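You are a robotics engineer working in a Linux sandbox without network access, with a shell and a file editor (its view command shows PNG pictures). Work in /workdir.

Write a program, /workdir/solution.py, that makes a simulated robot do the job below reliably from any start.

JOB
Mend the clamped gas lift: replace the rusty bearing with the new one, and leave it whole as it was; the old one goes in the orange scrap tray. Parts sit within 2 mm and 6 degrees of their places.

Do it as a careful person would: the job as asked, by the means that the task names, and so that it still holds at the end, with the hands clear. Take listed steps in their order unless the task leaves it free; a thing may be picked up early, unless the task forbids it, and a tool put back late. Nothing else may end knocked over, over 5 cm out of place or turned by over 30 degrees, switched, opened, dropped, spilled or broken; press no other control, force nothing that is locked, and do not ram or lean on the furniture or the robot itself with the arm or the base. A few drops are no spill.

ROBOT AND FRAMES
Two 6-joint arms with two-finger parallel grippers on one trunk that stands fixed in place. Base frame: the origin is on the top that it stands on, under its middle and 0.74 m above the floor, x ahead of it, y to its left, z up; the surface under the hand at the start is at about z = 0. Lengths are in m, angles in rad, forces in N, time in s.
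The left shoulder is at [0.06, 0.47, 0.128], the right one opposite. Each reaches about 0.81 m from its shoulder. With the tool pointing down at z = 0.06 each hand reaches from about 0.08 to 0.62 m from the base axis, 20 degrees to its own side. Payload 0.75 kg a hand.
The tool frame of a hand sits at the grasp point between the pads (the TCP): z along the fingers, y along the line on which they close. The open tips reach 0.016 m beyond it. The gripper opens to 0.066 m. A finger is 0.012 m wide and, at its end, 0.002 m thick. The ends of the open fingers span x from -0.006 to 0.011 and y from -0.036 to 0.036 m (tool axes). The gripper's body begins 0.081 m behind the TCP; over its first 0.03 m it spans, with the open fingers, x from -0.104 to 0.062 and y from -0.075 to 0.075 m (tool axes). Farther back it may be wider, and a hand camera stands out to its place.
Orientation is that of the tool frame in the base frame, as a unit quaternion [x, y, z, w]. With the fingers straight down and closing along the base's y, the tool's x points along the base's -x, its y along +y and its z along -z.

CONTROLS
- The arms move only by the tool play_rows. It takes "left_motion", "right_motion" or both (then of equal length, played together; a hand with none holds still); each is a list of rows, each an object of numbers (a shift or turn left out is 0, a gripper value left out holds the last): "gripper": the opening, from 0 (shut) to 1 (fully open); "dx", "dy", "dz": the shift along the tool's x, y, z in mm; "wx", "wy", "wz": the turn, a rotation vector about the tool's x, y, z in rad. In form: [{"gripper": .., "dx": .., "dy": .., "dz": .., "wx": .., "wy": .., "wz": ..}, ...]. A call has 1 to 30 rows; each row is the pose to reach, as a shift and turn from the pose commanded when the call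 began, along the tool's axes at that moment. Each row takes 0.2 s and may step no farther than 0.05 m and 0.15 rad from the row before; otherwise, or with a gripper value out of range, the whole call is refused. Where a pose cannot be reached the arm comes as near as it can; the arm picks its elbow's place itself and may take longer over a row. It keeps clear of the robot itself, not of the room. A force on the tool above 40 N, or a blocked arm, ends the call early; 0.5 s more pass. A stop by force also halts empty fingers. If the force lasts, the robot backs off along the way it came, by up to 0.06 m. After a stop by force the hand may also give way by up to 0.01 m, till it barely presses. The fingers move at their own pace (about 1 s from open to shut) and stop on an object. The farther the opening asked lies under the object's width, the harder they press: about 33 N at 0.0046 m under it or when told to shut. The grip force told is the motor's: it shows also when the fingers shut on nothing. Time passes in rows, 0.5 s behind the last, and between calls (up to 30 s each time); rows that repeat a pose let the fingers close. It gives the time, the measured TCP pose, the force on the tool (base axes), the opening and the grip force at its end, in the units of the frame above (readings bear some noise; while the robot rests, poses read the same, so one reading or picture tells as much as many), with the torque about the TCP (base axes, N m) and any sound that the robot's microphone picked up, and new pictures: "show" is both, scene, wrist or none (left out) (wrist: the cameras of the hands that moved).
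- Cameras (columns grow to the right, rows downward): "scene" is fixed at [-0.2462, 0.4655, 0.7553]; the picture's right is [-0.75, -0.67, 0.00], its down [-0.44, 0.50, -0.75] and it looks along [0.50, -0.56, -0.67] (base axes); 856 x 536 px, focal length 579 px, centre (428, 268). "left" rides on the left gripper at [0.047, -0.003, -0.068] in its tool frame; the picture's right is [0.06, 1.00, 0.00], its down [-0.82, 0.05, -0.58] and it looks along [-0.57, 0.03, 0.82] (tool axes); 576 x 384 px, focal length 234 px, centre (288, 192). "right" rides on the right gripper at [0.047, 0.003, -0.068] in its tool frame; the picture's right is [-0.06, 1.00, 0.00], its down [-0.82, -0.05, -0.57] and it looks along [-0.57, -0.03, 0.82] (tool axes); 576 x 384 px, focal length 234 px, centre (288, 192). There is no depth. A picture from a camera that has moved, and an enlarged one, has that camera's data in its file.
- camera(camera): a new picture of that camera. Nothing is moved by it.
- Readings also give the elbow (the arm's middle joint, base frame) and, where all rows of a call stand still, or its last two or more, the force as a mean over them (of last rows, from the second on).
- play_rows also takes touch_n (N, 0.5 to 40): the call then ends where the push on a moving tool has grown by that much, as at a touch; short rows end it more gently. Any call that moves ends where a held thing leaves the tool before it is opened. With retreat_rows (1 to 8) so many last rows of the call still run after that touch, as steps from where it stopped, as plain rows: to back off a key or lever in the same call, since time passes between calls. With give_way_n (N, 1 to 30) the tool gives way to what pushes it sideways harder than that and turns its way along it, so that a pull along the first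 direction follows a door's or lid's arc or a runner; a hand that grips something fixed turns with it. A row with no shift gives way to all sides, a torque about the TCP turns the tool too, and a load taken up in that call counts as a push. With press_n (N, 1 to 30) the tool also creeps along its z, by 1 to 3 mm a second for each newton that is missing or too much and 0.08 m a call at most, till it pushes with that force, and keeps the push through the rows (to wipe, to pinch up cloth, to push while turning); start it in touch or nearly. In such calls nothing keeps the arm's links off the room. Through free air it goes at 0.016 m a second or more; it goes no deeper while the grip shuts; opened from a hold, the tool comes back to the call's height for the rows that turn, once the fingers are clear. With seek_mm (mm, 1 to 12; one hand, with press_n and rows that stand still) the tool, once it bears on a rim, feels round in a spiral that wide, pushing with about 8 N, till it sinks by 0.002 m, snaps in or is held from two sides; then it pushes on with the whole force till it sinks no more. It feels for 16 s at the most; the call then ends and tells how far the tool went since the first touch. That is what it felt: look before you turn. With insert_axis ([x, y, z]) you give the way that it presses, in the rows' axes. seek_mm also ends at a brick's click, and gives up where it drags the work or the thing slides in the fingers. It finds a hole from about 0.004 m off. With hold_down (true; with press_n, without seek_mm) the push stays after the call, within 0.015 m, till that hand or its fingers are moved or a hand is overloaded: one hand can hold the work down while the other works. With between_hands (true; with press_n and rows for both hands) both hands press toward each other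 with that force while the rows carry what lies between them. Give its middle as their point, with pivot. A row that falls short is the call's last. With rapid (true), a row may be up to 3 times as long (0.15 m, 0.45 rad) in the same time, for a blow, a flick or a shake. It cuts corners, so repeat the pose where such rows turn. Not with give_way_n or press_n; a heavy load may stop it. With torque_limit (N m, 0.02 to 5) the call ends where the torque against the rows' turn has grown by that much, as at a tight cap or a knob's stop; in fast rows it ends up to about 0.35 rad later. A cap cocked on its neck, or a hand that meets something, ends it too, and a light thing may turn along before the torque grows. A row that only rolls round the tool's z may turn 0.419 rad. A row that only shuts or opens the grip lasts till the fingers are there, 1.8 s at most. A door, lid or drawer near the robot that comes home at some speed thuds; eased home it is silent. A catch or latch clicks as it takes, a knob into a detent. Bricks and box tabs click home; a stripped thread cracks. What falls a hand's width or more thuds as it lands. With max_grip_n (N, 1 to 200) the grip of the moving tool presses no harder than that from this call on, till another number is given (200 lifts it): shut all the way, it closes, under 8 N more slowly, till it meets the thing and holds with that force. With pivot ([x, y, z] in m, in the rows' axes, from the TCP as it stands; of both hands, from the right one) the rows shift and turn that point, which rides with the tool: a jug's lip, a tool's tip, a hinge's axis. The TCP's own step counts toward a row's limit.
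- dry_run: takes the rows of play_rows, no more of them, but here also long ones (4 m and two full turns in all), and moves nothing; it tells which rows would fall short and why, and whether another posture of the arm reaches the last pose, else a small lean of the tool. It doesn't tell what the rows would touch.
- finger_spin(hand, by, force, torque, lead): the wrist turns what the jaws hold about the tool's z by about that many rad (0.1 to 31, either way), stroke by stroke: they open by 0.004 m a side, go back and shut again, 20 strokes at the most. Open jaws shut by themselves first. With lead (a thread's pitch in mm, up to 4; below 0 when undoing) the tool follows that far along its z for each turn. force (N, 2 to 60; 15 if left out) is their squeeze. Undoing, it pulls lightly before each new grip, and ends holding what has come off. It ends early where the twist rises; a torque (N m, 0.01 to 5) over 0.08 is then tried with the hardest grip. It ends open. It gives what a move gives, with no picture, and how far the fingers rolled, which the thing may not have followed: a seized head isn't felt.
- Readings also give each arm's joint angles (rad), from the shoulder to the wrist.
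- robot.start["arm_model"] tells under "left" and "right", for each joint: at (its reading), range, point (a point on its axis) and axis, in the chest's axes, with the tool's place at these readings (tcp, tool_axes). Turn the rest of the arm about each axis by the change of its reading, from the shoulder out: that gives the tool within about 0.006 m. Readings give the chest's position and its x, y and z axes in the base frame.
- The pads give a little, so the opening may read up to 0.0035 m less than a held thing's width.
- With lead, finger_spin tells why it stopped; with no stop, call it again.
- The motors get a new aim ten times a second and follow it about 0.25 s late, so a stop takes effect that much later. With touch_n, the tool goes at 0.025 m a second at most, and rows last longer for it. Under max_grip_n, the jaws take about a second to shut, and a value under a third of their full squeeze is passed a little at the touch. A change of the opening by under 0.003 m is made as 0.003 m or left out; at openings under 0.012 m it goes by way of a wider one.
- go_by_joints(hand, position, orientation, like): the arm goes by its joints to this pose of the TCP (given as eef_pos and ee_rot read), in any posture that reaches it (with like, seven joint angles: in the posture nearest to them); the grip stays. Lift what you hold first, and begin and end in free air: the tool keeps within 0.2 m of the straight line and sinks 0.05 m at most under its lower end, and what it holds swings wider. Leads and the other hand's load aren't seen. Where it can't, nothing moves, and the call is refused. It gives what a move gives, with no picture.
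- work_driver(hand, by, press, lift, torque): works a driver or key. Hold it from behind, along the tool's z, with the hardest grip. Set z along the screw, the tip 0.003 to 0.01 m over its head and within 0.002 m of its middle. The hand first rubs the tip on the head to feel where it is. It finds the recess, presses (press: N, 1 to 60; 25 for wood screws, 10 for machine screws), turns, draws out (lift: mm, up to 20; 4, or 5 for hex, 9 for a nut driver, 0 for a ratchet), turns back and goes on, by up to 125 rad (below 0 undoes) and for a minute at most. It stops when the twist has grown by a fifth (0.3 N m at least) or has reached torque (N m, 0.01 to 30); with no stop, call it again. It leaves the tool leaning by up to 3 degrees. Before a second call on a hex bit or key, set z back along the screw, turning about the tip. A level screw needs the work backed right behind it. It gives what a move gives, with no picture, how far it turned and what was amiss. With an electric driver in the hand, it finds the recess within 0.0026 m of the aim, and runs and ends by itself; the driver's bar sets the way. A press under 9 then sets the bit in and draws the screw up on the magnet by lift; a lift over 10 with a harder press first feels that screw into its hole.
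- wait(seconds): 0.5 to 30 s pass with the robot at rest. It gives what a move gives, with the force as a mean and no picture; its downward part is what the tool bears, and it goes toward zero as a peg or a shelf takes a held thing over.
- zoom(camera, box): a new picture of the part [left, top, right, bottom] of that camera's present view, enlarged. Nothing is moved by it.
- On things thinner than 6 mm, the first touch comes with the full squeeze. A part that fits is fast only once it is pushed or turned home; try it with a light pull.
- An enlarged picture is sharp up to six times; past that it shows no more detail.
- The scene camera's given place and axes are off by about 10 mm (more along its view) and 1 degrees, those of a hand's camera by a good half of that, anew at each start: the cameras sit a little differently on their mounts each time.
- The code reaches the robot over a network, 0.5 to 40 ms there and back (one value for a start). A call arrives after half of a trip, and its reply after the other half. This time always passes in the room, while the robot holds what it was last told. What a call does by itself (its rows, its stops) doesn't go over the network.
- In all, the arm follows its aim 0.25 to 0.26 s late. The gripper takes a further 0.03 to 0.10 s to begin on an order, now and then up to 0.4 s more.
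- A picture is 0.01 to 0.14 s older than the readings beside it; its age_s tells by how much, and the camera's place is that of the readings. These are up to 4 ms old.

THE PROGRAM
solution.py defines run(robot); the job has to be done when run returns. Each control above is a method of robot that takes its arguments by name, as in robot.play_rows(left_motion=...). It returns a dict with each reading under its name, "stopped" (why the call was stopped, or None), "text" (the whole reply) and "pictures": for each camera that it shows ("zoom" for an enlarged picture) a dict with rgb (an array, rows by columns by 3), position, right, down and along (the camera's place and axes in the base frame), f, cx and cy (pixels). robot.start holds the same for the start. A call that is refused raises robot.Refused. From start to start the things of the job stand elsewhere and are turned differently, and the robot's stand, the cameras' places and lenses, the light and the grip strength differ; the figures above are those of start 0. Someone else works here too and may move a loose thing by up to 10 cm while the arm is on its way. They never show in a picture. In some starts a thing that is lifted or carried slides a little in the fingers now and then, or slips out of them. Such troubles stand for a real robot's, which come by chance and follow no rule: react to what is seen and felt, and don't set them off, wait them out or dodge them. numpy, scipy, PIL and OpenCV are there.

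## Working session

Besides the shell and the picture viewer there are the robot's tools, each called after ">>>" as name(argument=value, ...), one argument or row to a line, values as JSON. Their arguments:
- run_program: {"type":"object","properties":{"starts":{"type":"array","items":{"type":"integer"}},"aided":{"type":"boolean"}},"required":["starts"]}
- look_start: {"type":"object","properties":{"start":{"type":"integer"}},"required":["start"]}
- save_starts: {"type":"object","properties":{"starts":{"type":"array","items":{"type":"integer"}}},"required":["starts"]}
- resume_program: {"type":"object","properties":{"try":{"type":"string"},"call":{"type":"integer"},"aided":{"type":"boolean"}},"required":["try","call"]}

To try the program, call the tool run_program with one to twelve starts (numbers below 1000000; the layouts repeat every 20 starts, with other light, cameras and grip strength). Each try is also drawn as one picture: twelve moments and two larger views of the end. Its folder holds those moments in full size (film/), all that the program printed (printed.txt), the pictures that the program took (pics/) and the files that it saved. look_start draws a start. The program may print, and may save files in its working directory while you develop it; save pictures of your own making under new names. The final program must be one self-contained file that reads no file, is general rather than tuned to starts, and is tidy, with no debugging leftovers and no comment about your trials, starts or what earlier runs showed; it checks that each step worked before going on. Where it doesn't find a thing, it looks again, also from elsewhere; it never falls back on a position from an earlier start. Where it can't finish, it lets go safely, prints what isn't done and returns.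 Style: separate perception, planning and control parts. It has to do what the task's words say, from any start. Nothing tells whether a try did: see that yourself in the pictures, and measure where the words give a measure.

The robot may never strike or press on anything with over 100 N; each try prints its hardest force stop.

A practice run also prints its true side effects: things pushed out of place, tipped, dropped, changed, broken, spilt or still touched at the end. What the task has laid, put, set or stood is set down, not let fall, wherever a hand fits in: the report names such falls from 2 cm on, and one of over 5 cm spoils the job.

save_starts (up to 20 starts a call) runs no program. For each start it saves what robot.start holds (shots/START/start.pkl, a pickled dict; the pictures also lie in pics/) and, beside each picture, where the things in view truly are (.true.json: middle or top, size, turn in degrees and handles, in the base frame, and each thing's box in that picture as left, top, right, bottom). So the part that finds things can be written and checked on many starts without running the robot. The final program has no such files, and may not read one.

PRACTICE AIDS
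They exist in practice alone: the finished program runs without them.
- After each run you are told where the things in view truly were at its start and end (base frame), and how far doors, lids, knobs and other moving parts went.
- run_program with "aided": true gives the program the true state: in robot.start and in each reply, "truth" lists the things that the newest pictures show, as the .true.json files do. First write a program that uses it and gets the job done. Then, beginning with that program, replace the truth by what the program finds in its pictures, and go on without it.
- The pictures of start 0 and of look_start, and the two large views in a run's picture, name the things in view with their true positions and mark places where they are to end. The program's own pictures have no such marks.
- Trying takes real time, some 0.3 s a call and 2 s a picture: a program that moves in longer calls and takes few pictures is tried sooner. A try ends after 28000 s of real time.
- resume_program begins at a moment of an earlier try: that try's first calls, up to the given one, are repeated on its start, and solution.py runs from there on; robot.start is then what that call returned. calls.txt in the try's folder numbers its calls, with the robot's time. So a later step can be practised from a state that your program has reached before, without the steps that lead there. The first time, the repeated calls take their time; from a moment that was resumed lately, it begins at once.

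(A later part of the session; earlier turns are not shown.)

```bash
cd /workdir; cat src/20_see.py
```

```text
# ---------------------------------------------------------------------------------------------------------
# Perception
# ---------------------------------------------------------------------------------------------------------

WORK_MIDDLE, WORK_REACH = np.array([0.3, 0.0, 0.0]), 0.45

Sighting = namedtuple("Sighting", "place axes share")


class View:
    """A picture, with the place and the axes of its camera in the base frame."""

    def __init__(self, picture, gains=None):
        self.rgb = np.asarray(picture["rgb"], np.float32)[..., :3]
        self.focal = float(picture["f"])
        self.middle = np.array([picture["cx"], picture["cy"]], float)
        self.position = np.array(picture["position"], float)
        self.axes = Rotation.from_matrix(
            np.column_stack([picture["right"], picture["down"], picture["along"]])).as_matrix()
        self.gains = self.balance() if gains is None else gains

    def project(self, points):
        local = (np.asarray(points) - self.position) @ self.axes
        return self.middle + self.focal * local[..., :2] / np.maximum(local[..., 2:], 1e-4)

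    def on_level(self, points, z):
        """Where the lines of sight to some points meet the height z."""
        rays = points - self.position
        return self.position + rays * (z - self.position[2]) / rays[..., 2:]

    def shows(self, points, margin=2):
        pixels = self.project(points)
        size = np.array(self.rgb.shape[1::-1])
        return np.all((pixels > margin) & (pixels < size - margin), axis=-1)

    def pixel_size(self, point):
        return float((np.asarray(point) - self.position) @ self.axes[:, 2]) / self.focal

    def sample(self, points, blur=0.0):
        """The colours at a two-dimensional array of points."""
        image = cv2.GaussianBlur(self.rgb, (0, 0), blur) if blur > 0.3 else self.rgb
        pixels = (self.project(points) - 0.5).astype(np.float32)
        return cv2.remap(image, pixels[..., 0], pixels[..., 1], cv2.INTER_LINEAR,
                         borderMode=cv2.BORDER_REPLICATE)

    def balance(self):
        """The gains that give the table, the bluest of the bright surfaces, its own colour."""
        colours = self.rgb[::4, ::4].reshape(-1, 3) + 1
        bright = colours[colours[:, 2] > 0.6 * np.percentile(colours[:, 2], 90)]
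        blue = bright[:, 1:].mean(1) / bright[:, 0]
        table = bright[blue > np.percentile(blue, 97) - 0.07]
        return (TABLE_COLOUR / np.median(table, axis=0)).astype(np.float32)

    def painted(self, points, paint):
        """Which of a two-dimensional array of points show a paint."""
        tones = cv2.cvtColor(self.sample(points, 0.7) * self.gains, cv2.COLOR_RGB2HSV)
        tones[..., 0] = (tones[..., 0] + 60) % 360 - 60
        low, high = np.array(PAINTS[paint]).T
        return np.all((tones >= low) & (tones <= high), axis=-1) & self.shows(points)


class Outline:
    """Points along an edge, each with the edge's direction and its outward normal."""

    def __init__(self, points, tangents, normals):
        self.points, self.tangents, self.normals = points, tangents, normals

    @staticmethod
    def circle(radius, count=96):
        angles = (np.arange(count) + 0.5) * 2 * np.pi / count
        normals = np.column_stack([np.cos(angles), np.sin(angles), 0 * angles])
        return Outline(radius * normals, np.cross(UP, normals), normals)

    @staticmethod
    def circles(rims):
        return Outline.join([Outline.circle(radius).placed(-below * UP) for radius, below in rims])

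    @staticmethod
    def line(start, end, normal, count):
        points = np.linspace(start, end, count)
        return Outline(points, np.tile(unit(points[-1] - points[0]), (count, 1)),
                       np.tile(np.asarray(normal, float), (count, 1)))

    @staticmethod
    def rectangle(size, corner=4 * MM):
        sides = []
        for across, along in ((0, 1), (1, 0)):
            reach = np.eye(3)[along] * (size[along] / 2 - corner)
            for normal in (np.eye(3)[across], -np.eye(3)[across]):
                middle = normal * size[across] / 2
                sides.append(Outline.line(middle - reach, middle + reach, normal, int(size[along] / (3 * MM))))
        return Outline.join(sides)

    @staticmethod
    def join(outlines):
        return Outline(*(np.concatenate([getattr(o, name) for o in outlines])
                         for name in ("points", "tangents", "normals")))

    def placed(self, position, axes=np.eye(3)):
        return Outline(position + self.points @ axes.T, self.tangents @ axes.T, self.normals @ axes.T)


def level_grid(middle, half, step):
    offsets = np.arange(-int(half / step), int(half / step) + 1) * step
    x, y = np.meshgrid(offsets, offsets)
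    return middle + np.stack([x, y, 0 * x], -1)


def edge_field(view, grid, step, paint=None):
    """How edge-like each grid point is, as the cosine and sine of twice the edge's direction; and its paint."""
    pixel = view.pixel_size(grid[len(grid) // 2, len(grid) // 2])
    image = np.sqrt(view.sample(grid, max(0.8, 0.7 * step / pixel)) + 10)
    dx = cv2.Sobel(image, cv2.CV_32F, 1, 0) / 8
    dy = cv2.Sobel(image, cv2.CV_32F, 0, 1) / 8
    field = np.stack([(dx * dx - dy * dy).sum(-1), 2 * (dx * dy).sum(-1)], -1)
    strength = np.linalg.norm(field, axis=-1, keepdims=True)
    floor = max(12 * np.percentile(strength, 35), 0.004)
    gain = np.sqrt(strength) / (np.sqrt(strength) + np.sqrt(floor)) / (strength + floor)
    painted = view.painted(grid, paint) if paint else np.zeros(grid.shape[:2])
    return np.dstack([field * gain * view.shows(grid)[..., None], painted]).astype(np.float32)


def edge_scores(field, points, normals, step):
    """How well a field agrees with a level outline that has its paint inside, for its middle at each grid point."""
    half = int(1.03 * np.abs(points[:, :2]).max() / step) + 1
    kernel = np.zeros((2 * half + 1, 2 * half + 1, 3), np.float32)
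    nx, ny = normals[:, :2].T
    edge = np.column_stack([nx * nx - ny * ny, 2 * nx * ny, 0 * nx])
    for scale, weights in ((1, edge), (0.97, 0.6 * UP), (1.03, -0.6 * UP)):
        columns, rows = np.round(scale * points[:, :2] / step).astype(int).T + half
        np.add.at(kernel, (rows, columns), weights / len(nx))
    return np.pad(cv2.matchTemplate(field, kernel, cv2.TM_CCORR), half)


def match_outline(view, outline, guess, search, depth, turns, step, paint=None):
    """The place near guess, and the one of some turns, at which an outline agrees best with the picture."""
    shapes = [view.on_level(outline.placed(guess, axes).points, guess[2]) - guess for axes in turns]
    size = apart(shapes, np.zeros(3)).max()
    count = int(size * depth / (view.position[2] - guess[2]) / step + 0.7)
    grid = level_grid(guess, 1.04 * (size + count * step) + search + 3 * step, step)
    field, near = edge_field(view, grid, step, paint), apart(grid, guess) <= search + step
    best = (-1.0, guess, turns[0])
    for axes, points in zip(turns, shapes):
        for scale in 1 + step / size * np.arange(-count, count + 1):
            scores = edge_scores(field, scale * points, outline.normals @ axes.T, step) * near
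            if scores.max() > best[0]:
                seen = grid[np.unravel_index(scores.argmax(), scores.shape)]
                best = (scores.max(), view.position + (seen - view.position) / scale, axes)
    return best[1:]


def trace_edges(view, outline, reach, darker_inside):
    """Looks for the edge near each point of an outline.

    Gives which points have one, and for each the normal of the plane through the camera and that
    edge, and the shift along this normal that brings the point into the plane."""
    step = 0.4 * view.pixel_size(outline.points.mean(0))
    across = np.arange(-int(reach / step) - 10, int(reach / step) + 11) * step
    lines = outline.points[:, None] + across[:, None] * outline.normals[:, None]
    colours = sum(view.sample(lines + k * step * outline.tangents[:, None]) for k in (-6, -3, 0, 3, 6)) / 5
    slope = ndimage.gaussian_filter1d(colours, 2.5, axis=1, order=1)[:, 9:-9]
    slope = slope.mean(-1) if darker_inside else np.linalg.norm(slope, axis=-1)
    peak = slope[:, 1:-1].argmax(1) + 1
    before, top, after = (slope[np.arange(len(peak)), peak + k] for k in (-1, 0, 1))
    found = (top > 0.5) & (top > before) & (top >= after) & view.shows(outline.points)
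    fine = 0.5 * (before - after) / np.minimum(before - 2 * top + after, -1e-6)
    edges = outline.points + (across[9:-9][peak] + step * np.clip(fine, -1, 1))[:, None] * outline.normals
    planes = unit(np.cross(edges - view.position, outline.tangents))
    return found, planes, ((view.position - outline.points) * planes).sum(1)


def robust_solve(rows, values, noise, prior):
    """Solves rows @ x = values, discounting outliers; prior is the expected size of each x."""
    weights = np.ones(len(values))
    for spread in (8, 4, 2, 1, 1, 1):
        normal = rows.T @ (rows * weights[:, None]) + np.diag((noise / np.asarray(prior)) ** 2)
        x = np.linalg.solve(normal, rows.T @ (weights * values))
        weights = 1 / (1 + ((rows @ x - values) / (spread * noise)) ** 2) ** 2
    return x


def fit_outline(view, outline, place, axes, reaches, shift, tilt, darker_inside=False, layers=1):
    """Moves an outline onto its edges, by about shift and tilt at most; tells the share of it that lies on one.

    Of an outline in several layers, such as the rims of a chamfer, any layer counts."""
    start, start_axes = place, axes
    prior = np.concatenate([np.broadcast_to(shift, 3), np.broadcast_to(tilt, 3)])
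    noise = 0.7 * view.pixel_size(outline.placed(place, axes).points.mean(0))
    change = np.zeros(6)
    for reach in reaches:
        placed = outline.placed(place, axes)
        found, planes, gaps = trace_edges(view, placed, reach, darker_inside)
        rows = np.hstack([planes, np.cross(placed.points - place, planes)])
        change = robust_solve(rows[found], (gaps + rows @ change)[found], noise, prior)
        place, axes = start + change[:3], turn(change[3:]) @ start_axes
    found, _, gaps = trace_edges(view, outline.placed(place, axes), reaches[-1], darker_inside)
    on_edge = found & (np.abs(gaps) < 1.5 * noise + 0.1 * MM)
    return Sighting(place, axes, float(on_edge.reshape(layers, -1).any(0).mean()))


UPRIGHT = [np.eye(3)]
LEANING = UPRIGHT + [turn(np.radians(tilt) * heading(azimuth)) for tilt in (15, 24, 32, 40)
                     for azimuth in np.radians(np.arange(0, 360, 20))]


def find_round(view, guess, rims, paint, search, depth, turns=UPRIGHT):
    """The top of a round thing with these rims, within search of guess and within depth of its height."""
    outline = Outline.circles(rims)
    step = max(1.3 * view.pixel_size(guess), 0.16 * MM)
    top, axes = match_outline(view, outline, guess, search, depth, turns, step, paint)
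    return fit_outline(view, outline, top, axes, (2 * step, 1.5 * step, 1.5 * step), (MM, MM, 0.3 * depth),
                       1e-6 if turns is UPRIGHT else 0.1, layers=len(rims))


def find_rectangle(view, guess, size, search, yaws):
    """The middle and the axes of a nearly level rectangle near guess."""
    outline = Outline.rectangle(size)
    middle, axes = match_outline(view, outline, guess, search, 8 * MM, [turn(yaw * UP) for yaw in yaws], 1.5 * MM)
    return fit_outline(view, outline, middle, axes, (5 * MM, 3 * MM, 2 * MM, 1.5 * MM, 1.2 * MM), 0.01, 0.05)


def find_patch(view, paint, near, within, area, gap=0.0):
    """The patch of a paint, at the height of near, that comes closest to an area; None if none is like it.

    Pieces within gap of each other are one. Its axes follow its longer side; its share tells how close it comes."""
    step = np.sqrt(area) / 30
    grid = level_grid(near, within, step)
    mask = cv2.morphologyEx(view.painted(grid, paint).astype(np.uint8), cv2.MORPH_OPEN, np.ones((3, 3)))
    mask = cv2.morphologyEx(mask, cv2.MORPH_CLOSE, np.ones((5 + 2 * int(gap / step / 2),) * 2))
    patches = []
    for contour in cv2.findContours(mask, cv2.RETR_EXTERNAL, cv2.CHAIN_APPROX_NONE)[0]:
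        ratio = max(cv2.contourArea(cv2.convexHull(contour)), 1) * step ** 2 / area
        middle, (length, width), yaw = cv2.minAreaRect(contour)
        patches.append(Sighting(grid[0, 0] + step * np.append(middle, 0),
                                turn(np.radians(yaw + 90 * (width > length)) * UP), min(ratio, 1 / ratio)))
    return max((patch for patch in patches if patch.share > 0.45), key=lambda patch: patch.share, default=None)


def find_board(view, near=WORK_MIDDLE, within=WORK_REACH):
    return find_patch(view, "wood", at_height(near, BOARD_HEIGHT), within, np.prod(BOARD_SIZE))


def find_tray(view, near=WORK_MIDDLE, within=WORK_REACH, gap=0.0):
    return find_patch(view, "orange", at_height(near, 0.8 * TRAY_HEIGHT), within, np.prod(TRAY_SIZE), gap)


def find_lift(view):
    """The tip of the whole lift's rod, from the red cap on the black tube; None if the view doesn't show them."""
    grid = level_grid(WORK_MIDDLE + ROD_HEIGHT * UP, WORK_REACH, 3 * MM)
    across = 0.7 * TUBE.radius * unit(np.cross(grid - view.position + 1e-6, UP))
    tube = np.mean([view.painted(grid - below * UP + side * across, TUBE.paint)
                    for below in (0.03, 0.06, 0.09, 0.12) for side in (-1, 1)], axis=0)
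    scores = ndimage.uniform_filter(view.painted(grid, CAP.paint) * tube, 6)
    best = np.unravel_index(scores.argmax(), scores.shape)
    return Sighting(grid[best], np.eye(3), scores[best]) if scores[best] > 0.35 else None


def paint_share(view, part, sighting):
    """How much of a part's top has the part's paint."""
    radii = np.linspace(0.5, 0.92, 5) * part.rims[0, 0]
    points = np.array([Outline.circle(radius, 24).placed(sighting.place, sighting.axes).points for radius in radii])
    return view.painted(points, part.paint).mean()


def spot_part(view, part, near, within, count):
    """The likeliest places of a part's top in a wide view, the best first."""
    step = max(view.pixel_size(near), MM)
    grid = level_grid(near, within, step)
    rim = Outline.circle(part.radius)
    edges = edge_scores(edge_field(view, grid, step), rim.points, rim.normals, step)
    paint = ndimage.uniform_filter(view.painted(grid, part.paint).astype(float), int(1.6 * part.radius / step))
    scores = (edges + 0.1) * (paint + 0.05) * (paint > 0.15)
    peaks = (scores == ndimage.maximum_filter(scores, int(2 * part.radius / step))) & (scores > 0.1)
    return grid[peaks][np.argsort(-scores[peaks])][:count]


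def map_table(views, middle, half, step):
    """A grid over the table, which of its points are bare table, and which are hidden by the leaflet."""
    grid = level_grid(at_height(middle, 0), half, step)
    bare = np.any([view.painted(grid, "table") for view in views], axis=0)
    paper = np.any([view.painted(grid, "paper") for view in views], axis=0) & ~bare
    return grid, ndimage.median_filter(bare, 3), ndimage.binary_opening(paper, np.ones((4, 4)))


FINGER_CORNER = np.array([-5 * MM, 0.0, 16 * MM])
FINGER_TIP_WIDTH = 10 * MM
PAD_THICKNESS = 0.5 * MM
FINGER_UNDERSIDE = unit(np.array([-0.165, 0.0, -1.0]))


def finger_outline(opening):
    """The tip edge and the lower edge of both pads, in the tool frame."""
    edges = []
    for side in (-1, 1):
        corner = FINGER_CORNER + [0, side * (opening / 2 + PAD_THICKNESS), 0]
        tip = np.array([FINGER_TIP_WIDTH, 0, 0])
        edges.append(Outline.line(corner + 0.1 * tip, corner + 0.9 * tip, [0, -side, 0], 20))
        edges.append(Outline.line(corner + 2 * MM * FINGER_UNDERSIDE, corner + 26 * MM * FINGER_UNDERSIDE,
                                  [0, -side, 0], 24))
    return Outline.join(edges)


def find_fingers(view, tcp, axes, opening):
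    """The tool's place and axes as the picture shows them."""
    fingers = finger_outline(opening)
    outline = fingers.placed(tcp, axes)
    steps = np.arange(-20, 21, 1.6) * MM
    shifts = np.stack(np.meshgrid(steps, steps, steps), -1).reshape(-1, 3) @ view.axes.T
    points, normals = outline.points[::3], outline.normals[::3]
    inside, outside = (view.sample(shifts[:, None] + points + k * 1.2 * MM * normals, 2).mean(-1) for k in (-1, 1))
    contrast = np.clip((outside - inside) / (outside + inside + 1), 0, 0.4).mean(1)
    return fit_outline(view, fingers, tcp + shifts[contrast.argmax()], axes,
                       (2.5 * MM, 1.5 * MM, MM, 0.6 * MM), 0.02, 0.003, darker_inside=True)
```

```bash
cd /workdir; cat src/30_plan.py; cat src/40_arm.py
```

```text
# ---------------------------------------------------------------------------------------------------------
# Planning
# ---------------------------------------------------------------------------------------------------------

PITCHES = {"right": np.radians(30), "left": np.radians(40)}  # the left hand has farther to reach
LEAST_SWING = np.radians(20)  # between hand and arm, seen from above: the wrist's roll ends short of none
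CRUISE = 0.25                 # the height at which hands and loads pass over the lift
TUCK = 0.3                    # the distance from the shoulder at which a hand swings round it
NEAREST_BERTH = 0.28          # from the shoulder
FULL_OPENING = 66 * MM


def ahead(axes):
    """The level direction in which the fingers lean."""
    return unit(np.cross(UP, axes[:, 1]))


class Chain:
    """The kinematics of one arm, from the model that the robot tells."""

    def __init__(self, model, chest, pitch):
        self.pitch = pitch
        self.used = [i for i, axis in enumerate(model["axis"]) if np.linalg.norm(axis) > 0.5]
        self.at = np.array(model["at"])[self.used]
        self.limits = np.array(model["range"])[self.used]
        self.points = np.array(model["point"])[self.used] + chest
        self.directions = unit(np.array(model["axis"])[self.used])
        self.tcp = np.array(model["tcp"]) + chest
        self.axes = Rotation.from_matrix(np.array(model["tool_axes"]).T).as_matrix()
        self.shoulder = self.points[0]
        self.inward = -np.sign(self.shoulder[1])

    def forward(self, angles):
        """The TCP, the tool's axes, the Jacobian and the joints' places."""
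        rotation, shift, points, directions = np.eye(3), np.zeros(3), [], []
        for point, direction, angle in zip(self.points, self.directions, angles - self.at):
            points.append(rotation @ point + shift)
            directions.append(rotation @ direction)
            step = turn(direction * angle)
            shift = shift + rotation @ (point - step @ point)
            rotation = rotation @ step
        tcp = rotation @ self.tcp + shift
        points, directions = np.array(points), np.array(directions)
        return tcp, rotation @ self.axes, np.vstack([np.cross(directions, tcp - points).T, directions.T]), points

    def inverse(self, tcp, axes, seed):
        """The joint angles near seed for a pose, and by how much they miss it."""
        angles, weights = np.array(seed, float), np.array([1, 1, 1, 0.2, 0.2, 0.2])
        for _ in range(60):
            now, now_axes, jacobian, _ = self.forward(angles)
            miss = weights * np.concatenate([tcp - now, turn_of(axes @ now_axes.T)])
            if np.linalg.norm(miss) < 2e-6:
                break
            jacobian = jacobian * weights[:, None]
            step = np.linalg.solve(jacobian.T @ jacobian + 1e-5 * np.eye(6), jacobian.T @ miss)
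            angles = np.clip(angles + step * min(1, 0.3 / np.abs(step).max()), *self.limits.T)
        return angles, float(np.linalg.norm(miss))

    def azimuth(self, point):
        return float(np.arctan2(point[1] - self.shoulder[1], point[0] - self.shoulder[0]))

    def swing(self, point, axes):
        """The angle from the arm to the hand, seen from above."""
        return wrap(self.azimuth(self.shoulder + ahead(axes)) - self.azimuth(point))

    def tool_axes(self, azimuth):
        """Fingers pointing down and leaning toward azimuth, the camera on top."""
        z = np.sin(self.pitch) * heading(azimuth) - np.cos(self.pitch) * UP
        x = np.cos(self.pitch) * heading(azimuth) + np.sin(self.pitch) * UP
        return np.column_stack([x, np.cross(z, x), z])

    def stance(self, point):
        """The usual axes of the tool at a point."""
        return self.tool_axes(self.azimuth(point) + self.inward * LEAST_SWING)

    def polar(self, point, axes):
        return np.array([apart(point, self.shoulder), self.azimuth(point), point[2], self.swing(point, axes)])

    def pose(self, distance, azimuth, z, swing):
        return at_height(self.shoulder + distance * heading(azimuth), z), self.tool_axes(azimuth + swing)

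    def posture(self, tcp, axes):
        """The joint angles for a pose with the elbow up and the wrist bent down, and by how much they miss it."""
        swing = self.inward * self.swing(tcp, axes)
        seed = [self.inward * self.azimuth(tcp), 0.2, 1.2, 0.2 * np.sign(swing), 1.1, wrap(np.pi - swing)]
        return self.inverse(tcp, axes, seed)

    def reaches(self, point, axes):
        """Whether a pose lies well within the joints' ranges and away from the stretched wrist."""
        angles, miss = self.posture(point - axes @ FINGER_CORNER, axes)
        return miss < 1e-4 and np.abs(self.limits.T - angles).min() > 0.04 and angles[4] > 0.2

    def slack(self, angles):
        """How far each joint sags behind its command, and how far friction holds it back."""
        joints = self.forward(angles)[3]
        shoulder = 0.0015 + 0.084 * apart(joints[4], joints[0]) ** 2
        return (np.array([0, -shoulder, -0.008, 0.0023 * np.sign(angles[3]), -0.0015, 0]),
                np.array([0.0022, 0.0035 + 0.52 * shoulder, 0.0088, 0.0035, 0.0045, 0.002]))

    def route(self, start, goal):
        """Poses from one polar pose to another: up first, and round the shoulder with the arm drawn in."""
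        corners = [start, np.array([start[0], start[1], goal[2], start[3]])]
        if abs(goal[1] - start[1]) > 0.5:
            corners += [np.array([TUCK, end[1], goal[2], end[3]]) for end in (start, goal)]
        corners.append(goal)
        poses = []
        for a, b in zip(corners, corners[1:]):
            change = b - a
            length = np.linalg.norm(change[:3] * [1, max(a[0], b[0]), 1])
            count = int(max(length / 0.03, abs(change[1] + change[3]) / 0.12)) + 1
            poses += [self.pose(*(a + change * k / count)) for k in range(1, count + 1)]
        return poses


class Lean:
    """How far a tool truly leans from its reading in any posture, as follows from the postures that were measured.

    The lean is taken to come from an offset in each joint and in the tool's mount, and a little from elsewhere."""

    def __init__(self, chain):
        self.chain, self.measured, self.weights = chain, [], []

    def sources(self, angles):
        _, axes, jacobian, _ = self.chain.forward(angles)
        return angles, np.hstack([jacobian[3:5], 0.5 * axes[:2]])

    @staticmethod
    def likeness(a, b):
        return a[1] @ b[1].T + 0.1 * np.exp(-2 * np.sum((a[0] - b[0]) ** 2)) * np.eye(2)

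    def learn(self, angles, skew):
        self.measured = [(sources, lean) for sources, lean in self.measured
                         if np.linalg.norm(sources[0] - angles) > 0.3]
        self.measured.append((self.sources(angles), turn_of(skew)[:2]))
        sources, leans = zip(*self.measured)
        gram = np.block([[self.likeness(a, b) for b in sources] for a in sources])
        self.weights = np.linalg.solve(gram + 0.002 * np.eye(len(gram)), np.concatenate(leans)).reshape(-1, 2)

    def skew(self, angles):
        """The rotation from the tool's axes as read to its true ones."""
        here, lean = self.sources(angles), np.zeros(3)
        for (sources, _), weight in zip(self.measured, self.weights):
            lean[:2] += self.likeness(here, sources) @ weight
        return turn(lean)


def hand_points(opening):
    """Points on the fingers, the gripper's body and the camera in the tool frame, and the room that each needs."""
    fingers = [FINGER_CORNER + [x, side * (opening / 2 + y), -back]
               for back in np.array([0, 6, 12, 20, 32, 50]) * MM for side in (-1, 1)
               for x in np.linspace(-0.165 * back, FINGER_TIP_WIDTH + 0.3 * back, 3)
               for y in (0, 2 * MM + 0.3 * back)]
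    rail = [(x, y, -0.075) for x in (-0.025, 0, 0.025) for y in np.linspace(-0.075, 0.075, 9)]
    housing = [(x, y, -0.095) for x in np.linspace(-0.104, -0.04, 5) for y in np.linspace(-0.03, 0.03, 5)]
    camera = [(x, y, -0.06) for x in (0.04, 0.065) for y in (-0.025, 0, 0.025)]
    wrist = [(x, y, z) for x in (-0.04, 0.04) for y in (-0.035, 0, 0.035) for z in np.linspace(-0.25, -0.12, 5)]
    body = rail + housing + camera + wrist
    return np.array(fingers + body), np.repeat([5 * MM, 20 * MM], [len(fingers), len(body)])


def crowding(point, axes, opening, obstacles, caution=1.0):
    """How much the obstacles (x, y, radius, top) take of the room round a hand: none at 0, all at 1."""
    points, room = hand_points(opening)
    points = point + (points - FINGER_CORNER) @ axes.T
    gaps = np.maximum(apart(points[:, None], obstacles[:, :3]) - obstacles[:, 2], points[:, 2:] - obstacles[:, 3])
    return max(0.0, 1 - (gaps / room[:, None]).min(initial=caution) / caution)


def rank_stances(chain, point, opening, obstacles, shunned, normal=UP):
    """The axes with which a hand can work at a point, the best first.

    The best ones are unlike the shunned ones, and close along the level line of a face with the given normal."""
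    stances = []
    for swing in np.arange(LEAST_SWING, 2.1, np.radians(5)):
        for side in (1, -1):
            axes = chain.tool_axes(chain.azimuth(point) + side * chain.inward * swing)
            crowd = crowding(point, axes, opening, obstacles)
            if crowd < 1.3 and chain.reaches(point, axes) and chain.reaches(at_height(point, CRUISE), axes):
                tried = sum(axes[:, 1] @ other[:, 1] > np.cos(0.2) for other in shunned)
                slant = abs(normal @ axes[:, 1])
                stances.append((crowd + 0.15 * swing + 0.1 * (side < 0) + 0.3 * tried + 2 * slant, axes))
    return [axes for _, axes in sorted(stances, key=lambda stance: stance[0])]


def rank_berths(chain, grid, bare, tip, obstacles, part):
    """Spots of bare table where a part can wait with room for the hand, those just short of the lift first."""
    room = ndimage.distance_transform_edt(np.pad(bare, 1))[1:-1, 1:-1] * apart(grid[0, 0], grid[0, 1])
    spots = grid[::2, ::2][((room > part.radius + 0.018) & (apart(grid, chain.shoulder) > NEAREST_BERTH))[::2, ::2]]
    spots = spots[(apart(spots[:, None], obstacles[:, :3]) - obstacles[:, 2]).min(1) > part.radius + 0.015]
    beyond = np.maximum(chain.inward * (spots[:, 1] - tip[1]) + 0.03, 0)
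    for spot in spots[np.argsort(apart(spots, tip) + 5 * beyond)]:
        point, axes = spot + part.hang * UP, chain.stance(spot)
        near = obstacles[apart(obstacles[:, :3], spot) < 0.25]
        if crowding(point, axes, part.opening, near, 1.3) == 0 and chain.reaches(point, axes):
            yield spot


# ---------------------------------------------------------------------------------------------------------
# Control
# ---------------------------------------------------------------------------------------------------------

class Arm:
    """One arm. Its poses are those of the point between the lowest corners of the two pads."""

    def __init__(self, robot, side):
        self.robot, self.side = robot, side
        self.chain = Chain(robot.start["arm_model"][side], np.array(robot.start["chest position"]), PITCHES[side])
        self.lean = Lean(self.chain)
        self.bias = np.zeros(3)
        self.load, self.width, self.gains = None, 0.0, None
        self.take(robot.start)
        self.commanded = self.tcp, self.read_axes
        view = View(robot.start["pictures"][side])
        self.told_mount = self.read_axes.T @ (view.position - self.tcp), self.read_axes.T @ view.axes
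        self.mount = self.told_mount

    def take(self, reply):
        self.tcp = np.array(reply[self.side + "_eef_pos"])
        self.read_axes = Rotation.from_quat(reply[self.side + "_ee_rot"]).as_matrix()
        self.angles = np.array(reply[self.side + "_joint angles"])[self.chain.used]
        self.opening = reply[self.side + "_grip_width"]

    @property
    def axes(self):
        return self.lean.skew(self.angles) @ self.read_axes

    @property
    def point(self):
        return self.tcp + self.axes @ FINGER_CORNER

    def look(self, middle=None, half=None):
        """A view from the hand, of everything or of what lies within half of middle, with the camera's true pose."""
        if middle is None:
            view = View(self.robot.camera(camera=self.side)["pictures"][self.side], self.gains)
        else:
            reply = self.robot.zoom(camera=self.side, box=self.box(middle, half))
            view = View(reply["pictures"]["zoom"], self.gains)
        self.read_axes = view.axes @ self.told_mount[1].T
        self.tcp = view.position - self.read_axes @ self.told_mount[0]
        view.position, view.axes = self.tcp + self.axes @ self.mount[0], self.axes @ self.mount[1]
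        return view

    def box(self, middle, half):
        told = self.robot.start["pictures"][self.side]
        local = (self.axes.T @ (middle - self.tcp) - self.mount[0]) @ self.mount[1]
        size = np.array(told["rgb"].shape[1::-1], float)
        reach = size / 2 * np.clip(2 * told["f"] * half / local[2] / size[1], 1 / 6, 1)
        pixel = np.clip(np.array([told["cx"], told["cy"]]) + told["f"] * local[:2] / local[2], reach, size - reach)
        return np.concatenate([pixel - reach, pixel + reach]).tolist()

    def calibrate(self):
        """Measures the camera's colour cast on the table, and its place on the hand against the fingers."""
        self.gains = self.look().balance()
        view = self.look(self.point, 0.042)
        fingers = find_fingers(view, self.tcp, self.axes, self.opening)
        if fingers.share > 0.6:
            self.mount = fingers.axes.T @ (view.position - fingers.place), fingers.axes.T @ view.axes
        return fingers.share > 0.6

    def level(self, up, point):
        """Learns that what seems to be the direction up is upright; gives where a point seen just now then is."""
        change = turn(np.cross(up, UP))
        self.lean.learn(self.angles, change @ self.lean.skew(self.angles))
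        return self.tcp + change @ (point - self.tcp)

    def rows(self, poses):
        tcp, axes = self.commanded
        return [dict(zip(("dx", "dy", "dz", "wx", "wy", "wz"),
                         np.concatenate([axes.T @ (p - tcp) / MM, turn_of(axes.T @ a)]).tolist())) for p, a in poses]

    def play(self, poses, opening=None, **options):
        """Sends poses of the TCP as rows."""
        rows = self.rows(poses)
        if opening is not None:
            rows = [dict(row, gripper=float(np.clip(opening / FULL_OPENING, 0, 1))) for row in rows]
        reply = self.robot.play_rows(**{self.side + "_motion": rows}, **options)
        self.take(reply)
        self.commanded = poses[-1]
        trouble = reply["stopped"] or next((name for name in reply if "out of reach" in name), None)
        if self.load and self.opening < self.width - 7 * MM or "left the tool" in (trouble or ""):
            self.load, trouble = None, "it has slipped out of the fingers"
        if trouble:
            self.commanded = self.tcp, self.read_axes
            self.swing_to(self.point, self.axes)
            raise Mishap(trouble)

    def command(self, point, axes, angles, friction=0.0, lead=1.0):
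        """The pose to ask for, so that the soft joints come to a pose; and their angles there."""
        tcp, read_axes = point - axes @ FINGER_CORNER, self.lean.skew(angles).T @ axes
        goal, _ = self.chain.inverse(tcp, read_axes, angles)
        sag, drag = self.chain.slack(goal)
        extra = self.chain.forward(goal)[2] @ (sag + lead * drag * np.clip((goal - angles) * friction, -1, 1))
        weight = self.load.sag * UP if self.load else 0
        return (tcp + self.bias + weight + extra[:3], turn(extra[3:]) @ read_axes), goal

    def swing_to(self, point, axes):
        """Goes to a pose by the joints, through free air."""
        (tcp, read_axes), angles = self.command(point, axes, self.chain.posture(point, axes)[0])
        like = np.zeros(7)
        like[self.chain.used] = angles
        try:
            self.take(self.robot.go_by_joints(hand=self.side, position=tcp.tolist(), like=like.tolist(),
                                              orientation=Rotation.from_matrix(read_axes).as_quat().tolist()))
        except self.robot.Refused as refusal:
            raise Mishap(str(refusal)) from refusal
        self.commanded = tcp, read_axes

    def follow(self, path, opening=None, lead=1.0):
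        """Goes through poses, leading each joint by its friction while it moves."""
        angles, _ = self.chain.inverse(self.tcp, self.read_axes, self.angles)
        poses = [self.commanded]
        for point, axes in path:
            pose, angles = self.command(point, axes, angles, len(path) / 0.0012, lead)
            poses += self.steps(poses[-1], pose)
        poses += [poses[-1], self.command(*path[-1], angles)[0]]
        for first in range(1, len(poses), 30):
            self.play(poses[first:first + 30], opening)

    @staticmethod
    def steps(start, end, shift=0.045, angle=0.14):
        """Poses that lead from one pose to another in steps no longer than shift and angle."""
        rotation = turn_of(end[1] @ start[1].T)
        count = int(max(np.linalg.norm(end[0] - start[0]) / shift, np.linalg.norm(rotation) / angle)) + 1
        return [(start[0] + (end[0] - start[0]) * k, turn(rotation * k) @ start[1])
                for k in np.arange(1, count + 1) / count]

    def move(self, point, axes, step=0.025, opening=None, lead=1.0):
        """Goes straight to a pose."""
        self.follow(self.steps((self.point, self.axes), (point, axes), step, 0.1), opening, lead)

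    def settle(self, point, axes, level=0.8 * MM, height=MM, step=0.015, opening=None):
        """Goes to a pose and corrects until it is within level and height of it, more gently after an overshoot."""
        lead = 1.0
        for _ in range(8):
            before = point - self.point
            self.move(point, axes, step, opening, lead)
            miss = point - self.point
            if miss @ before < -0.5 * before @ before:
                lead *= 0.75
            else:
                self.bias += np.clip(0.7 * miss - 0.35 * np.clip(miss, -1.5 * MM, 1.5 * MM), -3 * MM, 3 * MM)
                self.bias = np.clip(self.bias, -12 * MM, 12 * MM)
            if np.hypot(*miss[:2]) < level and abs(miss[2]) < height:
                break
        if np.linalg.norm(miss) > max(4 * MM, 2 * height):
            raise Mishap("the hand doesn't get to its place")

    def sink(self, point, axes, stride, lag=4.5 * MM):
        """Goes down to a point, stride by stride; tells whether it got there without being held up by over lag."""
        for z in np.append(np.arange(self.point[2] - stride, point[2] + MM, -stride), point[2]):
            self.move(at_height(point, z), axes, step=max(stride / 5, 1.5 * MM))
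            if self.point[2] - z > lag + (self.load.sag if self.load else 0):
                return False
            self.bias += 0.4 * np.clip(at_height(point - self.point, 0), -MM, MM)
        return True

    def can_reach(self, point, axes):
        """Whether the robot lets the hand come down to a pose, with some room to spare toward the shoulder."""
        point = point - 0.015 * heading(self.chain.azimuth(point)) - 8 * MM * UP
        poses = [self.command(p, axes, self.chain.posture(p, axes)[0])[0] for p in (point + 0.1 * UP, point)]
        text = self.robot.dry_run(**{self.side + "_motion": self.rows(poses)})["text"]
        return "fall short" not in text or (self.must_flip(point, axes) and "another posture" in text)

    def must_flip(self, point, axes):
        return self.chain.swing(point, axes) * self.chain.swing(self.point, self.axes) < 0

    def travel(self, point, axes, opening=None):
        """Goes to the cruising height over a point."""
        height = CRUISE + (max(self.load.hang - 0.02, 0) if self.load else 0)
        goal = self.chain.polar(at_height(point, height), axes)
        if self.must_flip(point, axes):
            start = self.chain.polar(self.point, self.axes)
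            aloft = np.array([TUCK, start[1], height, np.sign(start[3]) * LEAST_SWING])
            self.follow(self.chain.route(start, aloft))
            self.swing_to(*self.chain.pose(*aloft[:3], -aloft[3]))
        self.follow(self.chain.route(self.chain.polar(self.point, self.axes), goal), opening)

    def rest_pose(self, z=CRUISE):
        return self.chain.pose(TUCK, 0, z, self.chain.inward * LEAST_SWING)

    def grip(self, part):
        self.play([self.commanded] * 4, 0, max_grip_n=part.squeeze)
        self.load, self.width = part, self.opening

    def release(self, opening):
        """Stops pushing and opens the fingers where they are."""
        self.load = None
        self.play([self.commanded] * 2, opening)
        self.move(self.point, self.axes)
```

```bash
cd /workdir; cat src/50_job.py
```

```text
# ---------------------------------------------------------------------------------------------------------
# The job
# ---------------------------------------------------------------------------------------------------------

COVERS = (CAP, BRASS, TUBE, RING, STEEL)  # what has to come off the rod before the bearing, from the top


class Job:
    def __init__(self, robot):
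        self.robot = robot
        self.right, self.left = Arm(robot, "right"), Arm(robot, "left")
        self.tips = {}   # the rod's tip, as each arm has it
        self.stack = {part: part.seat for part in COVERS + (RUSTY,)}  # what is on the rod, and how far over its tip
        self.seats = {}  # how far over the tip the parts were seen in the whole lift
        self.loose = {}  # the tops of the parts that are off the rod
        self.shunned = []  # the axes with which a hand has failed to pick up the present part
        self.board = self.tray = self.table = None
        self.leaflet = np.zeros((0, 3))

    # Finding the fixed things

    def overviews(self, arm):
        """Wide views: from the scene camera, then from a hand on its way round its shoulder."""
        yield View(self.robot.start["pictures"]["scene"])
        yield View(self.robot.camera(camera="scene")["pictures"]["scene"])
        for azimuth in (0.7, 1.1, 0.3):
            arm.travel(*arm.chain.pose(TUCK, arm.chain.inward * azimuth, CRUISE, arm.chain.inward * LEAST_SWING))
            yield arm.look()

    def spot(self, arm, find, name):
        for view in self.overviews(arm):
            sighting = find(view)
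            if sighting:
                return sighting
        raise Failure(f"the {name} can't be found")

    def wake(self, arm):
        """Turns a hand into its working posture at its own side, and calibrates its camera."""
        point, axes = arm.rest_pose(LEAFLET_HEIGHT + 0.07)
        arm.swing_to(point, axes)
        for z in (0.12, 0.18, 0.08):
            arm.move(at_height(point, z), axes, opening=FULL_OPENING)
            if arm.calibrate():
                return
        raise Failure(f"the {arm.side} camera doesn't show the fingers")

    def level_on_board(self, axes):
        """Levels the right hand, just over the board, against the board's face."""
        arm = self.right
        yaw = turn_of(self.board.axes)[2]
        for _ in range(3):
            arm.move(self.board.place + 0.08 * UP, axes, opening=FULL_OPENING)
            board = find_rectangle(arm.look(), self.board.place, BOARD_SIZE, 0.025, yaw + np.radians(range(-8, 9, 2)))
            if board.share < 0.7:
                return False
            self.board = board._replace(place=arm.level(board.axes[:, 2], board.place))
            if board.axes[2, 2] > np.cos(np.radians(1)):
                return True
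        return False

    def measure_board(self):
        arm = self.right
        self.board = self.spot(arm, find_board, "peg board")
        for _ in range(3):
            arm.travel(self.board.place, arm.chain.stance(self.board.place))
            self.board = find_board(arm.look(), self.board.place, 0.2) or self.board
            axes = self.stance(arm, self.board.place + 0.08 * UP, FULL_OPENING)
            arm.travel(self.board.place, axes)
            if self.level_on_board(axes):
                return
        raise Failure("the peg board can't be measured")

    def measure_lift(self, arm, part, tip):
        """Finds the rod's tip near tip, with a part uppermost on the rod, and levels the hand against the lift."""
        rims, paint, over = (CAP.rims, CAP.paint, CAP.seat) if part is CAP else (ROD_RIMS, None, 0)
        axes = arm.chain.stance(tip)
        arm.travel(tip, axes, FULL_OPENING)
        for _ in range(5):
            arm.move(tip + (part.seat + 0.07) * UP, axes)
            patch = find_patch(arm.look(tip, 0.08), part.paint, tip + part.seat * UP, 0.08, np.pi * part.radius ** 2)
            if patch:
                off, tip = apart(patch.place, tip), at_height(patch.place, tip[2])
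            if patch and off < 6 * MM:
                top = find_round(arm.look(tip, 0.02), tip + over * UP, rims, paint, 5 * MM, 12 * MM)
                foot = tip - (ROD_HEIGHT - PLATE_HEIGHT) * UP
                plate = find_rectangle(arm.look(foot, 0.11), foot, PLATE_SIZE, 0.035, np.radians(range(0, 180, 3)))
                if top.share > 0.6 and plate.share > 0.35:
                    up = unit(top.place - plate.place)
                    tip = self.tips[arm] = arm.level(up, top.place) - over * UP
                    if up[2] > np.cos(np.radians(1)):
                        return
        raise Failure(f"the {arm.side} hand can't measure the lift")

    def survey(self):
        arm = self.right
        self.wake(self.left)
        self.left.travel(*self.left.rest_pose())
        self.wake(arm)
        tip = self.tips[arm] = self.spot(arm, find_lift, "lift").place
        self.measure_board()
        arm.travel(self.board.place, arm.chain.stance(self.board.place))
        views = [arm.look()]
        self.loose[NEW] = self.board.place + NEW.height * UP
        for azimuth in (0.3, -0.3):
            arm.travel(*arm.chain.pose(TUCK, azimuth, CRUISE, LEAST_SWING))
            views.append(arm.look())
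        self.measure_lift(arm, CAP, tip)
        grid, bare, paper = map_table(views + [arm.look()], arm.chain.shoulder + [0.3, 0.3, 0], 0.45, 5 * MM)
        self.table, self.leaflet = (grid, bare), grid[::4, ::4][paper[::4, ::4]]

    # Choosing places and stances

    def level(self, arm):
        """The height of the table, as an arm has it."""
        return self.board.place[2] - BOARD_HEIGHT if arm is self.right else self.tips[arm][2] - ROD_HEIGHT

    def obstacles(self, but=None):
        """What stands on the table, as upright cylinders: x, y, radius and top."""
        tip = self.tips[self.right]
        rows = [TRUNK, (*tip[:2], 0.03, ROD_HEIGHT + CAP.seat), (*tip[:2], 0.045, 0.045),
                (*tip[:2], np.hypot(*PLATE_SIZE) / 2, PLATE_HEIGHT)]
        rows += [(*peg[:2], radius * MM, self.board.place[2] + top * MM) for radius, top in ((7, 12), (3, 20))
                 for peg in self.board.place + PEGS @ self.board.axes.T]
        rows += [(*top[:2], part.radius, top[2]) for part, top in self.loose.items() if part is not but]
        rows += [(*point[:2], 0.01, LEAFLET_HEIGHT) for point in self.leaflet]
        return np.array(rows)

    def berths(self, part):
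        """The spots where a part can wait, the best first; the best one for the tube is kept free for it."""
        obstacles = self.obstacles(part)
        if part is not TUBE and TUBE in self.stack:
            for spot in islice(self.berths(TUBE), 1):
                obstacles = np.vstack([obstacles, (*spot[:2], TUBE.radius + 5 * MM, TUBE.height)])
        return rank_berths(self.right.chain, *self.table, self.tips[self.right], obstacles, part)

    def stance(self, arm, point, opening, part=None, normal=UP):
        """The axes with which a hand best works at a point."""
        for axes in rank_stances(arm.chain, point, opening, self.obstacles(part), self.shunned, normal):
            if arm.can_reach(point, axes):
                return axes
        raise Mishap("no hand fits there")

    # Finding the parts

    def sight(self, arm, part, guess, search, depth, turns=UPRIGHT):
        """A part's top near guess, or None."""
        view = arm.look(guess, part.radius + search + 3 * MM)
        seen = find_round(view, guess, part.rims, part.paint, search, depth, turns)
        return seen if seen.share > 0.5 and paint_share(view, part, seen) > 0.35 else None

    def hover(self, arm, part, top, axes, turns=UPRIGHT):
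        """Brings the open fingers just over a part's top, and sights it from there."""
        arm.settle(top + 0.015 * UP, axes, 2 * MM, 3 * MM, 0.025, part.opening)
        seen = self.sight(arm, part, top, 6 * MM, 8 * MM, turns)
        if seen is None:
            raise Mishap("it isn't where it should be")
        return seen

    def look_on_rod(self, arm, part):
        """Notes whether a part is on the rod, and how high."""
        tip = self.tips[arm]
        axes = arm.chain.stance(tip)
        arm.travel(tip, axes, part.opening)
        arm.move(tip + (part.mouth + 0.015) * UP, axes)
        seen = self.sight(arm, part, tip + (part.seat + part.mouth) / 2 * UP, 4 * MM, (part.mouth - part.seat) / 2 + 2 * MM)
        self.stack.pop(part, None)
        if seen:
            self.stack[part] = seen.place[2] - tip[2]
            self.loose.pop(part, None)

    def search(self, arm, part):
        """Finds a part that is off the rod: where it was last, else round about."""
        last = self.loose[part]
        for shift, swing in ((0, 0), (-0.1, 0), (0.05, 0.3), (0.05, -0.3)):
            distance, azimuth = arm.chain.polar(last, arm.axes)[:2]
            arm.travel(*arm.chain.pose(max(distance + shift, TUCK - 0.05), azimuth + swing, CRUISE,
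                                       arm.chain.inward * LEAST_SWING), FULL_OPENING)
            view = arm.look()
            for guess in spot_part(view, part, last, 0.25, 4):
                seen = self.sight(arm, part, guess, 5 * MM, 20 * MM, LEANING)
                if seen:
                    self.loose[part] = view.on_level(seen.place, last[2])
                    return
        raise Failure(f"the {part.name} can't be found")

    def check_grip(self, arm):
        """Where the held part's top is from the pads' corners, in the tool frame."""
        part = arm.load
        seen = self.sight(arm, part, arm.point + part.hold * UP, 5 * MM, 5 * MM)
        if seen is None:
            raise Mishap("it doesn't sit squarely in the fingers")
        return arm.axes.T @ (seen.place - arm.point)

    # Handling the parts

    def grasp(self, arm, part, top, axes, flush):
        """Takes hold of a part from above; flush says that the pads feel their way down to what it lies on."""
        goal = top - part.hold * UP - MM * ahead(axes)
        if flush and not arm.sink(at_height(goal, top[2] - part.height - 0.012), axes, 4 * MM):
            goal[2] = arm.point[2]
            arm.settle(goal + 2.5 * MM * UP, axes, height=1.5 * MM)
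            arm.move(goal - 1.5 * MM * UP, axes, 2 * MM)
        else:
            arm.settle(goal, axes, step=5 * MM)
        arm.grip(part)
        if not -6 * MM < arm.opening - 2 * part.radius < (4 * MM if part is TUBE else MM):
            arm.release(part.opening)
            raise Mishap("the fingers missed it")
        return goal

    def take_off(self, arm, part):
        """Draws a part off the rod."""
        tip = self.tips[arm]
        axes = arm.chain.stance(tip)
        arm.travel(tip, axes)
        top = self.hover(arm, part, tip + self.stack[part] * UP, axes).place
        if part is CAP and CAP not in self.seats:
            tip = self.tips[arm] = top - CAP.seat * UP
        self.seats.setdefault(part, top[2] - tip[2])
        goal = self.grasp(arm, part, top, axes, part is BRASS and top[2] < tip[2] + part.seat + 3 * MM)
        del self.stack[part]
        arm.move(at_height(goal, tip[2] + part.hang + 0.012), axes, 8 * MM if part is TUBE else 4 * MM)
        self.check_grip(arm)

    def pick_up(self, arm, part):
        """Picks up a part that lies loose; tells whether it lay flat."""
        self.search(arm, part)
        top = self.loose[part]
        axes = self.stance(arm, top - part.hold * UP, part.opening, part)
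        arm.travel(top, axes)
        arm.move(top + 0.06 * UP, axes)
        seen = self.sight(arm, part, top, 0.02, 0.02, UPRIGHT if part in (CAP, TUBE) else LEANING)
        if seen is None or seen.place[2] < self.level(arm) - 0.01:
            raise Mishap("it isn't where it should be")
        flat = seen.axes[2, 2] > np.cos(np.radians(12))
        if not flat:
            axes = self.stance(arm, seen.place - part.hold * UP, part.opening, part, seen.axes[:, 2])
            arm.travel(seen.place, axes)
            arm.move(seen.place + 0.06 * UP, axes)
            seen = self.sight(arm, part, seen.place, 0.02, 0.01, LEANING) or seen
        self.shunned.append(axes)
        seen = self.hover(arm, part, seen.place, axes, UPRIGHT if flat else LEANING)
        goal = self.grasp(arm, part, seen.place, axes, part.hang == 0)
        del self.loose[part]
        arm.move(goal + 0.025 * UP, axes, 5 * MM)
        self.shunned.clear()
        return flat

    def set_down(self, arm, spot, axes):
        """Lowers the held part until the surface near spot bears it, and lets go."""
        part = arm.load
        goal = spot + part.hang * UP
        arm.settle(goal + 0.012 * UP, axes, 3 * MM, 2 * MM, 0.025)
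        if arm.sink(goal - 0.025 * UP, axes, 4 * MM):
            raise Mishap("nothing bears it there")
        top = self.loose[part] = arm.point + (part.height - part.hang) * UP
        arm.release(part.opening)
        arm.move(top + 0.03 * UP, axes, 0.01)
        seen = self.sight(arm, part, top, 8 * MM, 10 * MM)
        if seen:
            self.loose[part] = seen.place

    def lay_aside(self, arm):
        """Sets the held part down on the table."""
        part = arm.load
        for spot in islice(self.berths(part), 40):
            spot, axes = at_height(spot, self.level(arm)), arm.chain.stance(spot)
            if arm.can_reach(spot + part.hang * UP, axes):
                arm.travel(spot, axes)
                return self.set_down(arm, spot, axes)
        raise Failure(f"there is no free spot for the {part.name}")

    def fetch(self, arm, part):
        """Takes a part from wherever it is; one that leans is first laid flat."""
        if part in self.stack:
            self.take_off(arm, part)
        elif not self.pick_up(arm, part):
            self.lay_aside(arm)
            self.pick_up(arm, part)

    def thread(self, arm):
        """Lowers the held part over the rod, down to its seat."""
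        part, tip = arm.load, self.tips[arm]
        axes = arm.chain.stance(tip)
        arm.travel(tip, axes)
        held = axes @ self.check_grip(arm)
        arm.settle(tip + (part.height + 8 * MM) * UP - held, axes, 1.5 * MM, 3 * MM)
        if part is TUBE and not arm.sink(tip + (part.mouth + 8 * MM) * UP - held, axes, 15 * MM, 8 * MM):
            raise Mishap("it doesn't go over the cylinder")
        for shift in np.array([(0, 0, 0), (0, 0, 0), (0, 1, 0), (0, -1, 0), (1, 0, 0), (-1, 0, 0)]) * MM:
            aim = tip + shift - axes @ self.check_grip(arm)
            arm.settle(aim + (part.mouth + 3 * MM) * UP, axes, 0.5 * MM, 1.8 * MM, 3 * MM)
            arm.sink(aim + (part.mouth - 8 * MM - part.sag) * UP, axes, 3.7 * MM, 5.5 * MM)
            if arm.point[2] < aim[2] + part.mouth - 2.5 * MM:
                break
        else:
            raise Mishap("it doesn't go on the rod")
        if part is CAP:
            self.press(arm, aim + part.seat * UP, axes)
        else:
            arm.sink(aim + (part.seat - 3 * MM) * UP, axes, 7 * MM, 7 * MM)
        self.stack[part] = part.seat
        arm.release(part.opening)

    def press(self, arm, goal, axes):
        arm.move(goal - 0.025 * UP, axes, 3 * MM)
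        arm.move(goal, axes, 5 * MM)

    def find_tray(self, arm):
        """Brings the hand over the middle of the tray; gives its axes there."""
        self.tray = self.spot(arm, find_tray, "scrap tray")
        back = self.tray.place - 0.13 * heading(arm.chain.azimuth(self.tray.place))
        arm.travel(back, arm.chain.stance(back))
        self.tray = find_tray(arm.look(), self.tray.place, 0.22) or self.tray
        axes = self.stance(arm, at_height(self.tray.place, self.level(arm) + TRAY_FLOOR), RUSTY.opening, RUSTY)
        arm.travel(self.tray.place, axes)
        for _ in range(3):
            arm.move(at_height(self.tray.place, self.level(arm) + 0.075), axes)
            tray = find_tray(arm.look(), self.tray.place, 0.2, 0.06)
            if tray is None or apart(tray.place, arm.point) > 0.04:
                break
            self.tray = tray
            if apart(tray.place, arm.point) < 8 * MM:
                return axes
        raise Mishap("the tray isn't where it was")

    # The steps

    def remove(self, arm, part):
        if part in self.stack:
            self.take_off(arm, part)
            self.lay_aside(arm)

    def scrap(self, arm, part):
        self.fetch(arm, part)
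        axes = self.find_tray(arm)
        self.set_down(arm, at_height(self.tray.place, self.level(arm) + TRAY_FLOOR), axes)

    def seated(self, part):
        """Whether a part sits on the rod as high as it should; the new bearing is known only from its measures."""
        seat, tolerance = (self.seats[part], 1.5 * MM) if part in self.seats else (part.seat, 4 * MM)
        return part in self.stack and abs(self.stack[part] - seat) < tolerance

    def mount(self, arm, part):
        if not self.seated(part):
            self.fetch(arm, part)
            self.thread(arm)
            tip = self.tips[arm]
            self.stack[part] = self.hover(arm, part, tip + part.seat * UP, arm.chain.stance(tip)).place[2] - tip[2]
        if not self.seated(part):
            raise Mishap("it doesn't sit in its place")

    def recover(self, arm, part):
        """After a mishap, gets the hand free and empty, and notes what has become of the part."""
        where = arm.point
        if arm.load:
            self.lay_aside(arm)
        elif part not in self.loose:
            self.loose[part] = at_height(where, self.level(arm) + part.height)
            arm.release(part.opening)
            self.look_on_rod(arm, part)

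    def persist(self, step, arm, part):
        """Does a step, beginning again after each mishap."""
        for attempt in range(6):
            try:
                if attempt:
                    self.recover(arm, part)
                return step(arm, part)
            except Mishap as mishap:
                print(f"A mishap with the {part.name}: {mishap}")
        raise Failure(f"the {part.name} can't be handled")

    def run(self):
        right, left = self.right, self.left
        self.survey()
        for part in COVERS:
            self.persist(self.remove, right, part)
        right.travel(*right.rest_pose())
        self.measure_lift(left, RUSTY, self.tips[right])
        self.persist(self.scrap, left, RUSTY)
        left.travel(*left.rest_pose())
        for part in (NEW,) + COVERS[::-1]:
            self.persist(self.mount, right, part)
        right.travel(*right.rest_pose())


def run(robot):
    Job(robot).run()
```

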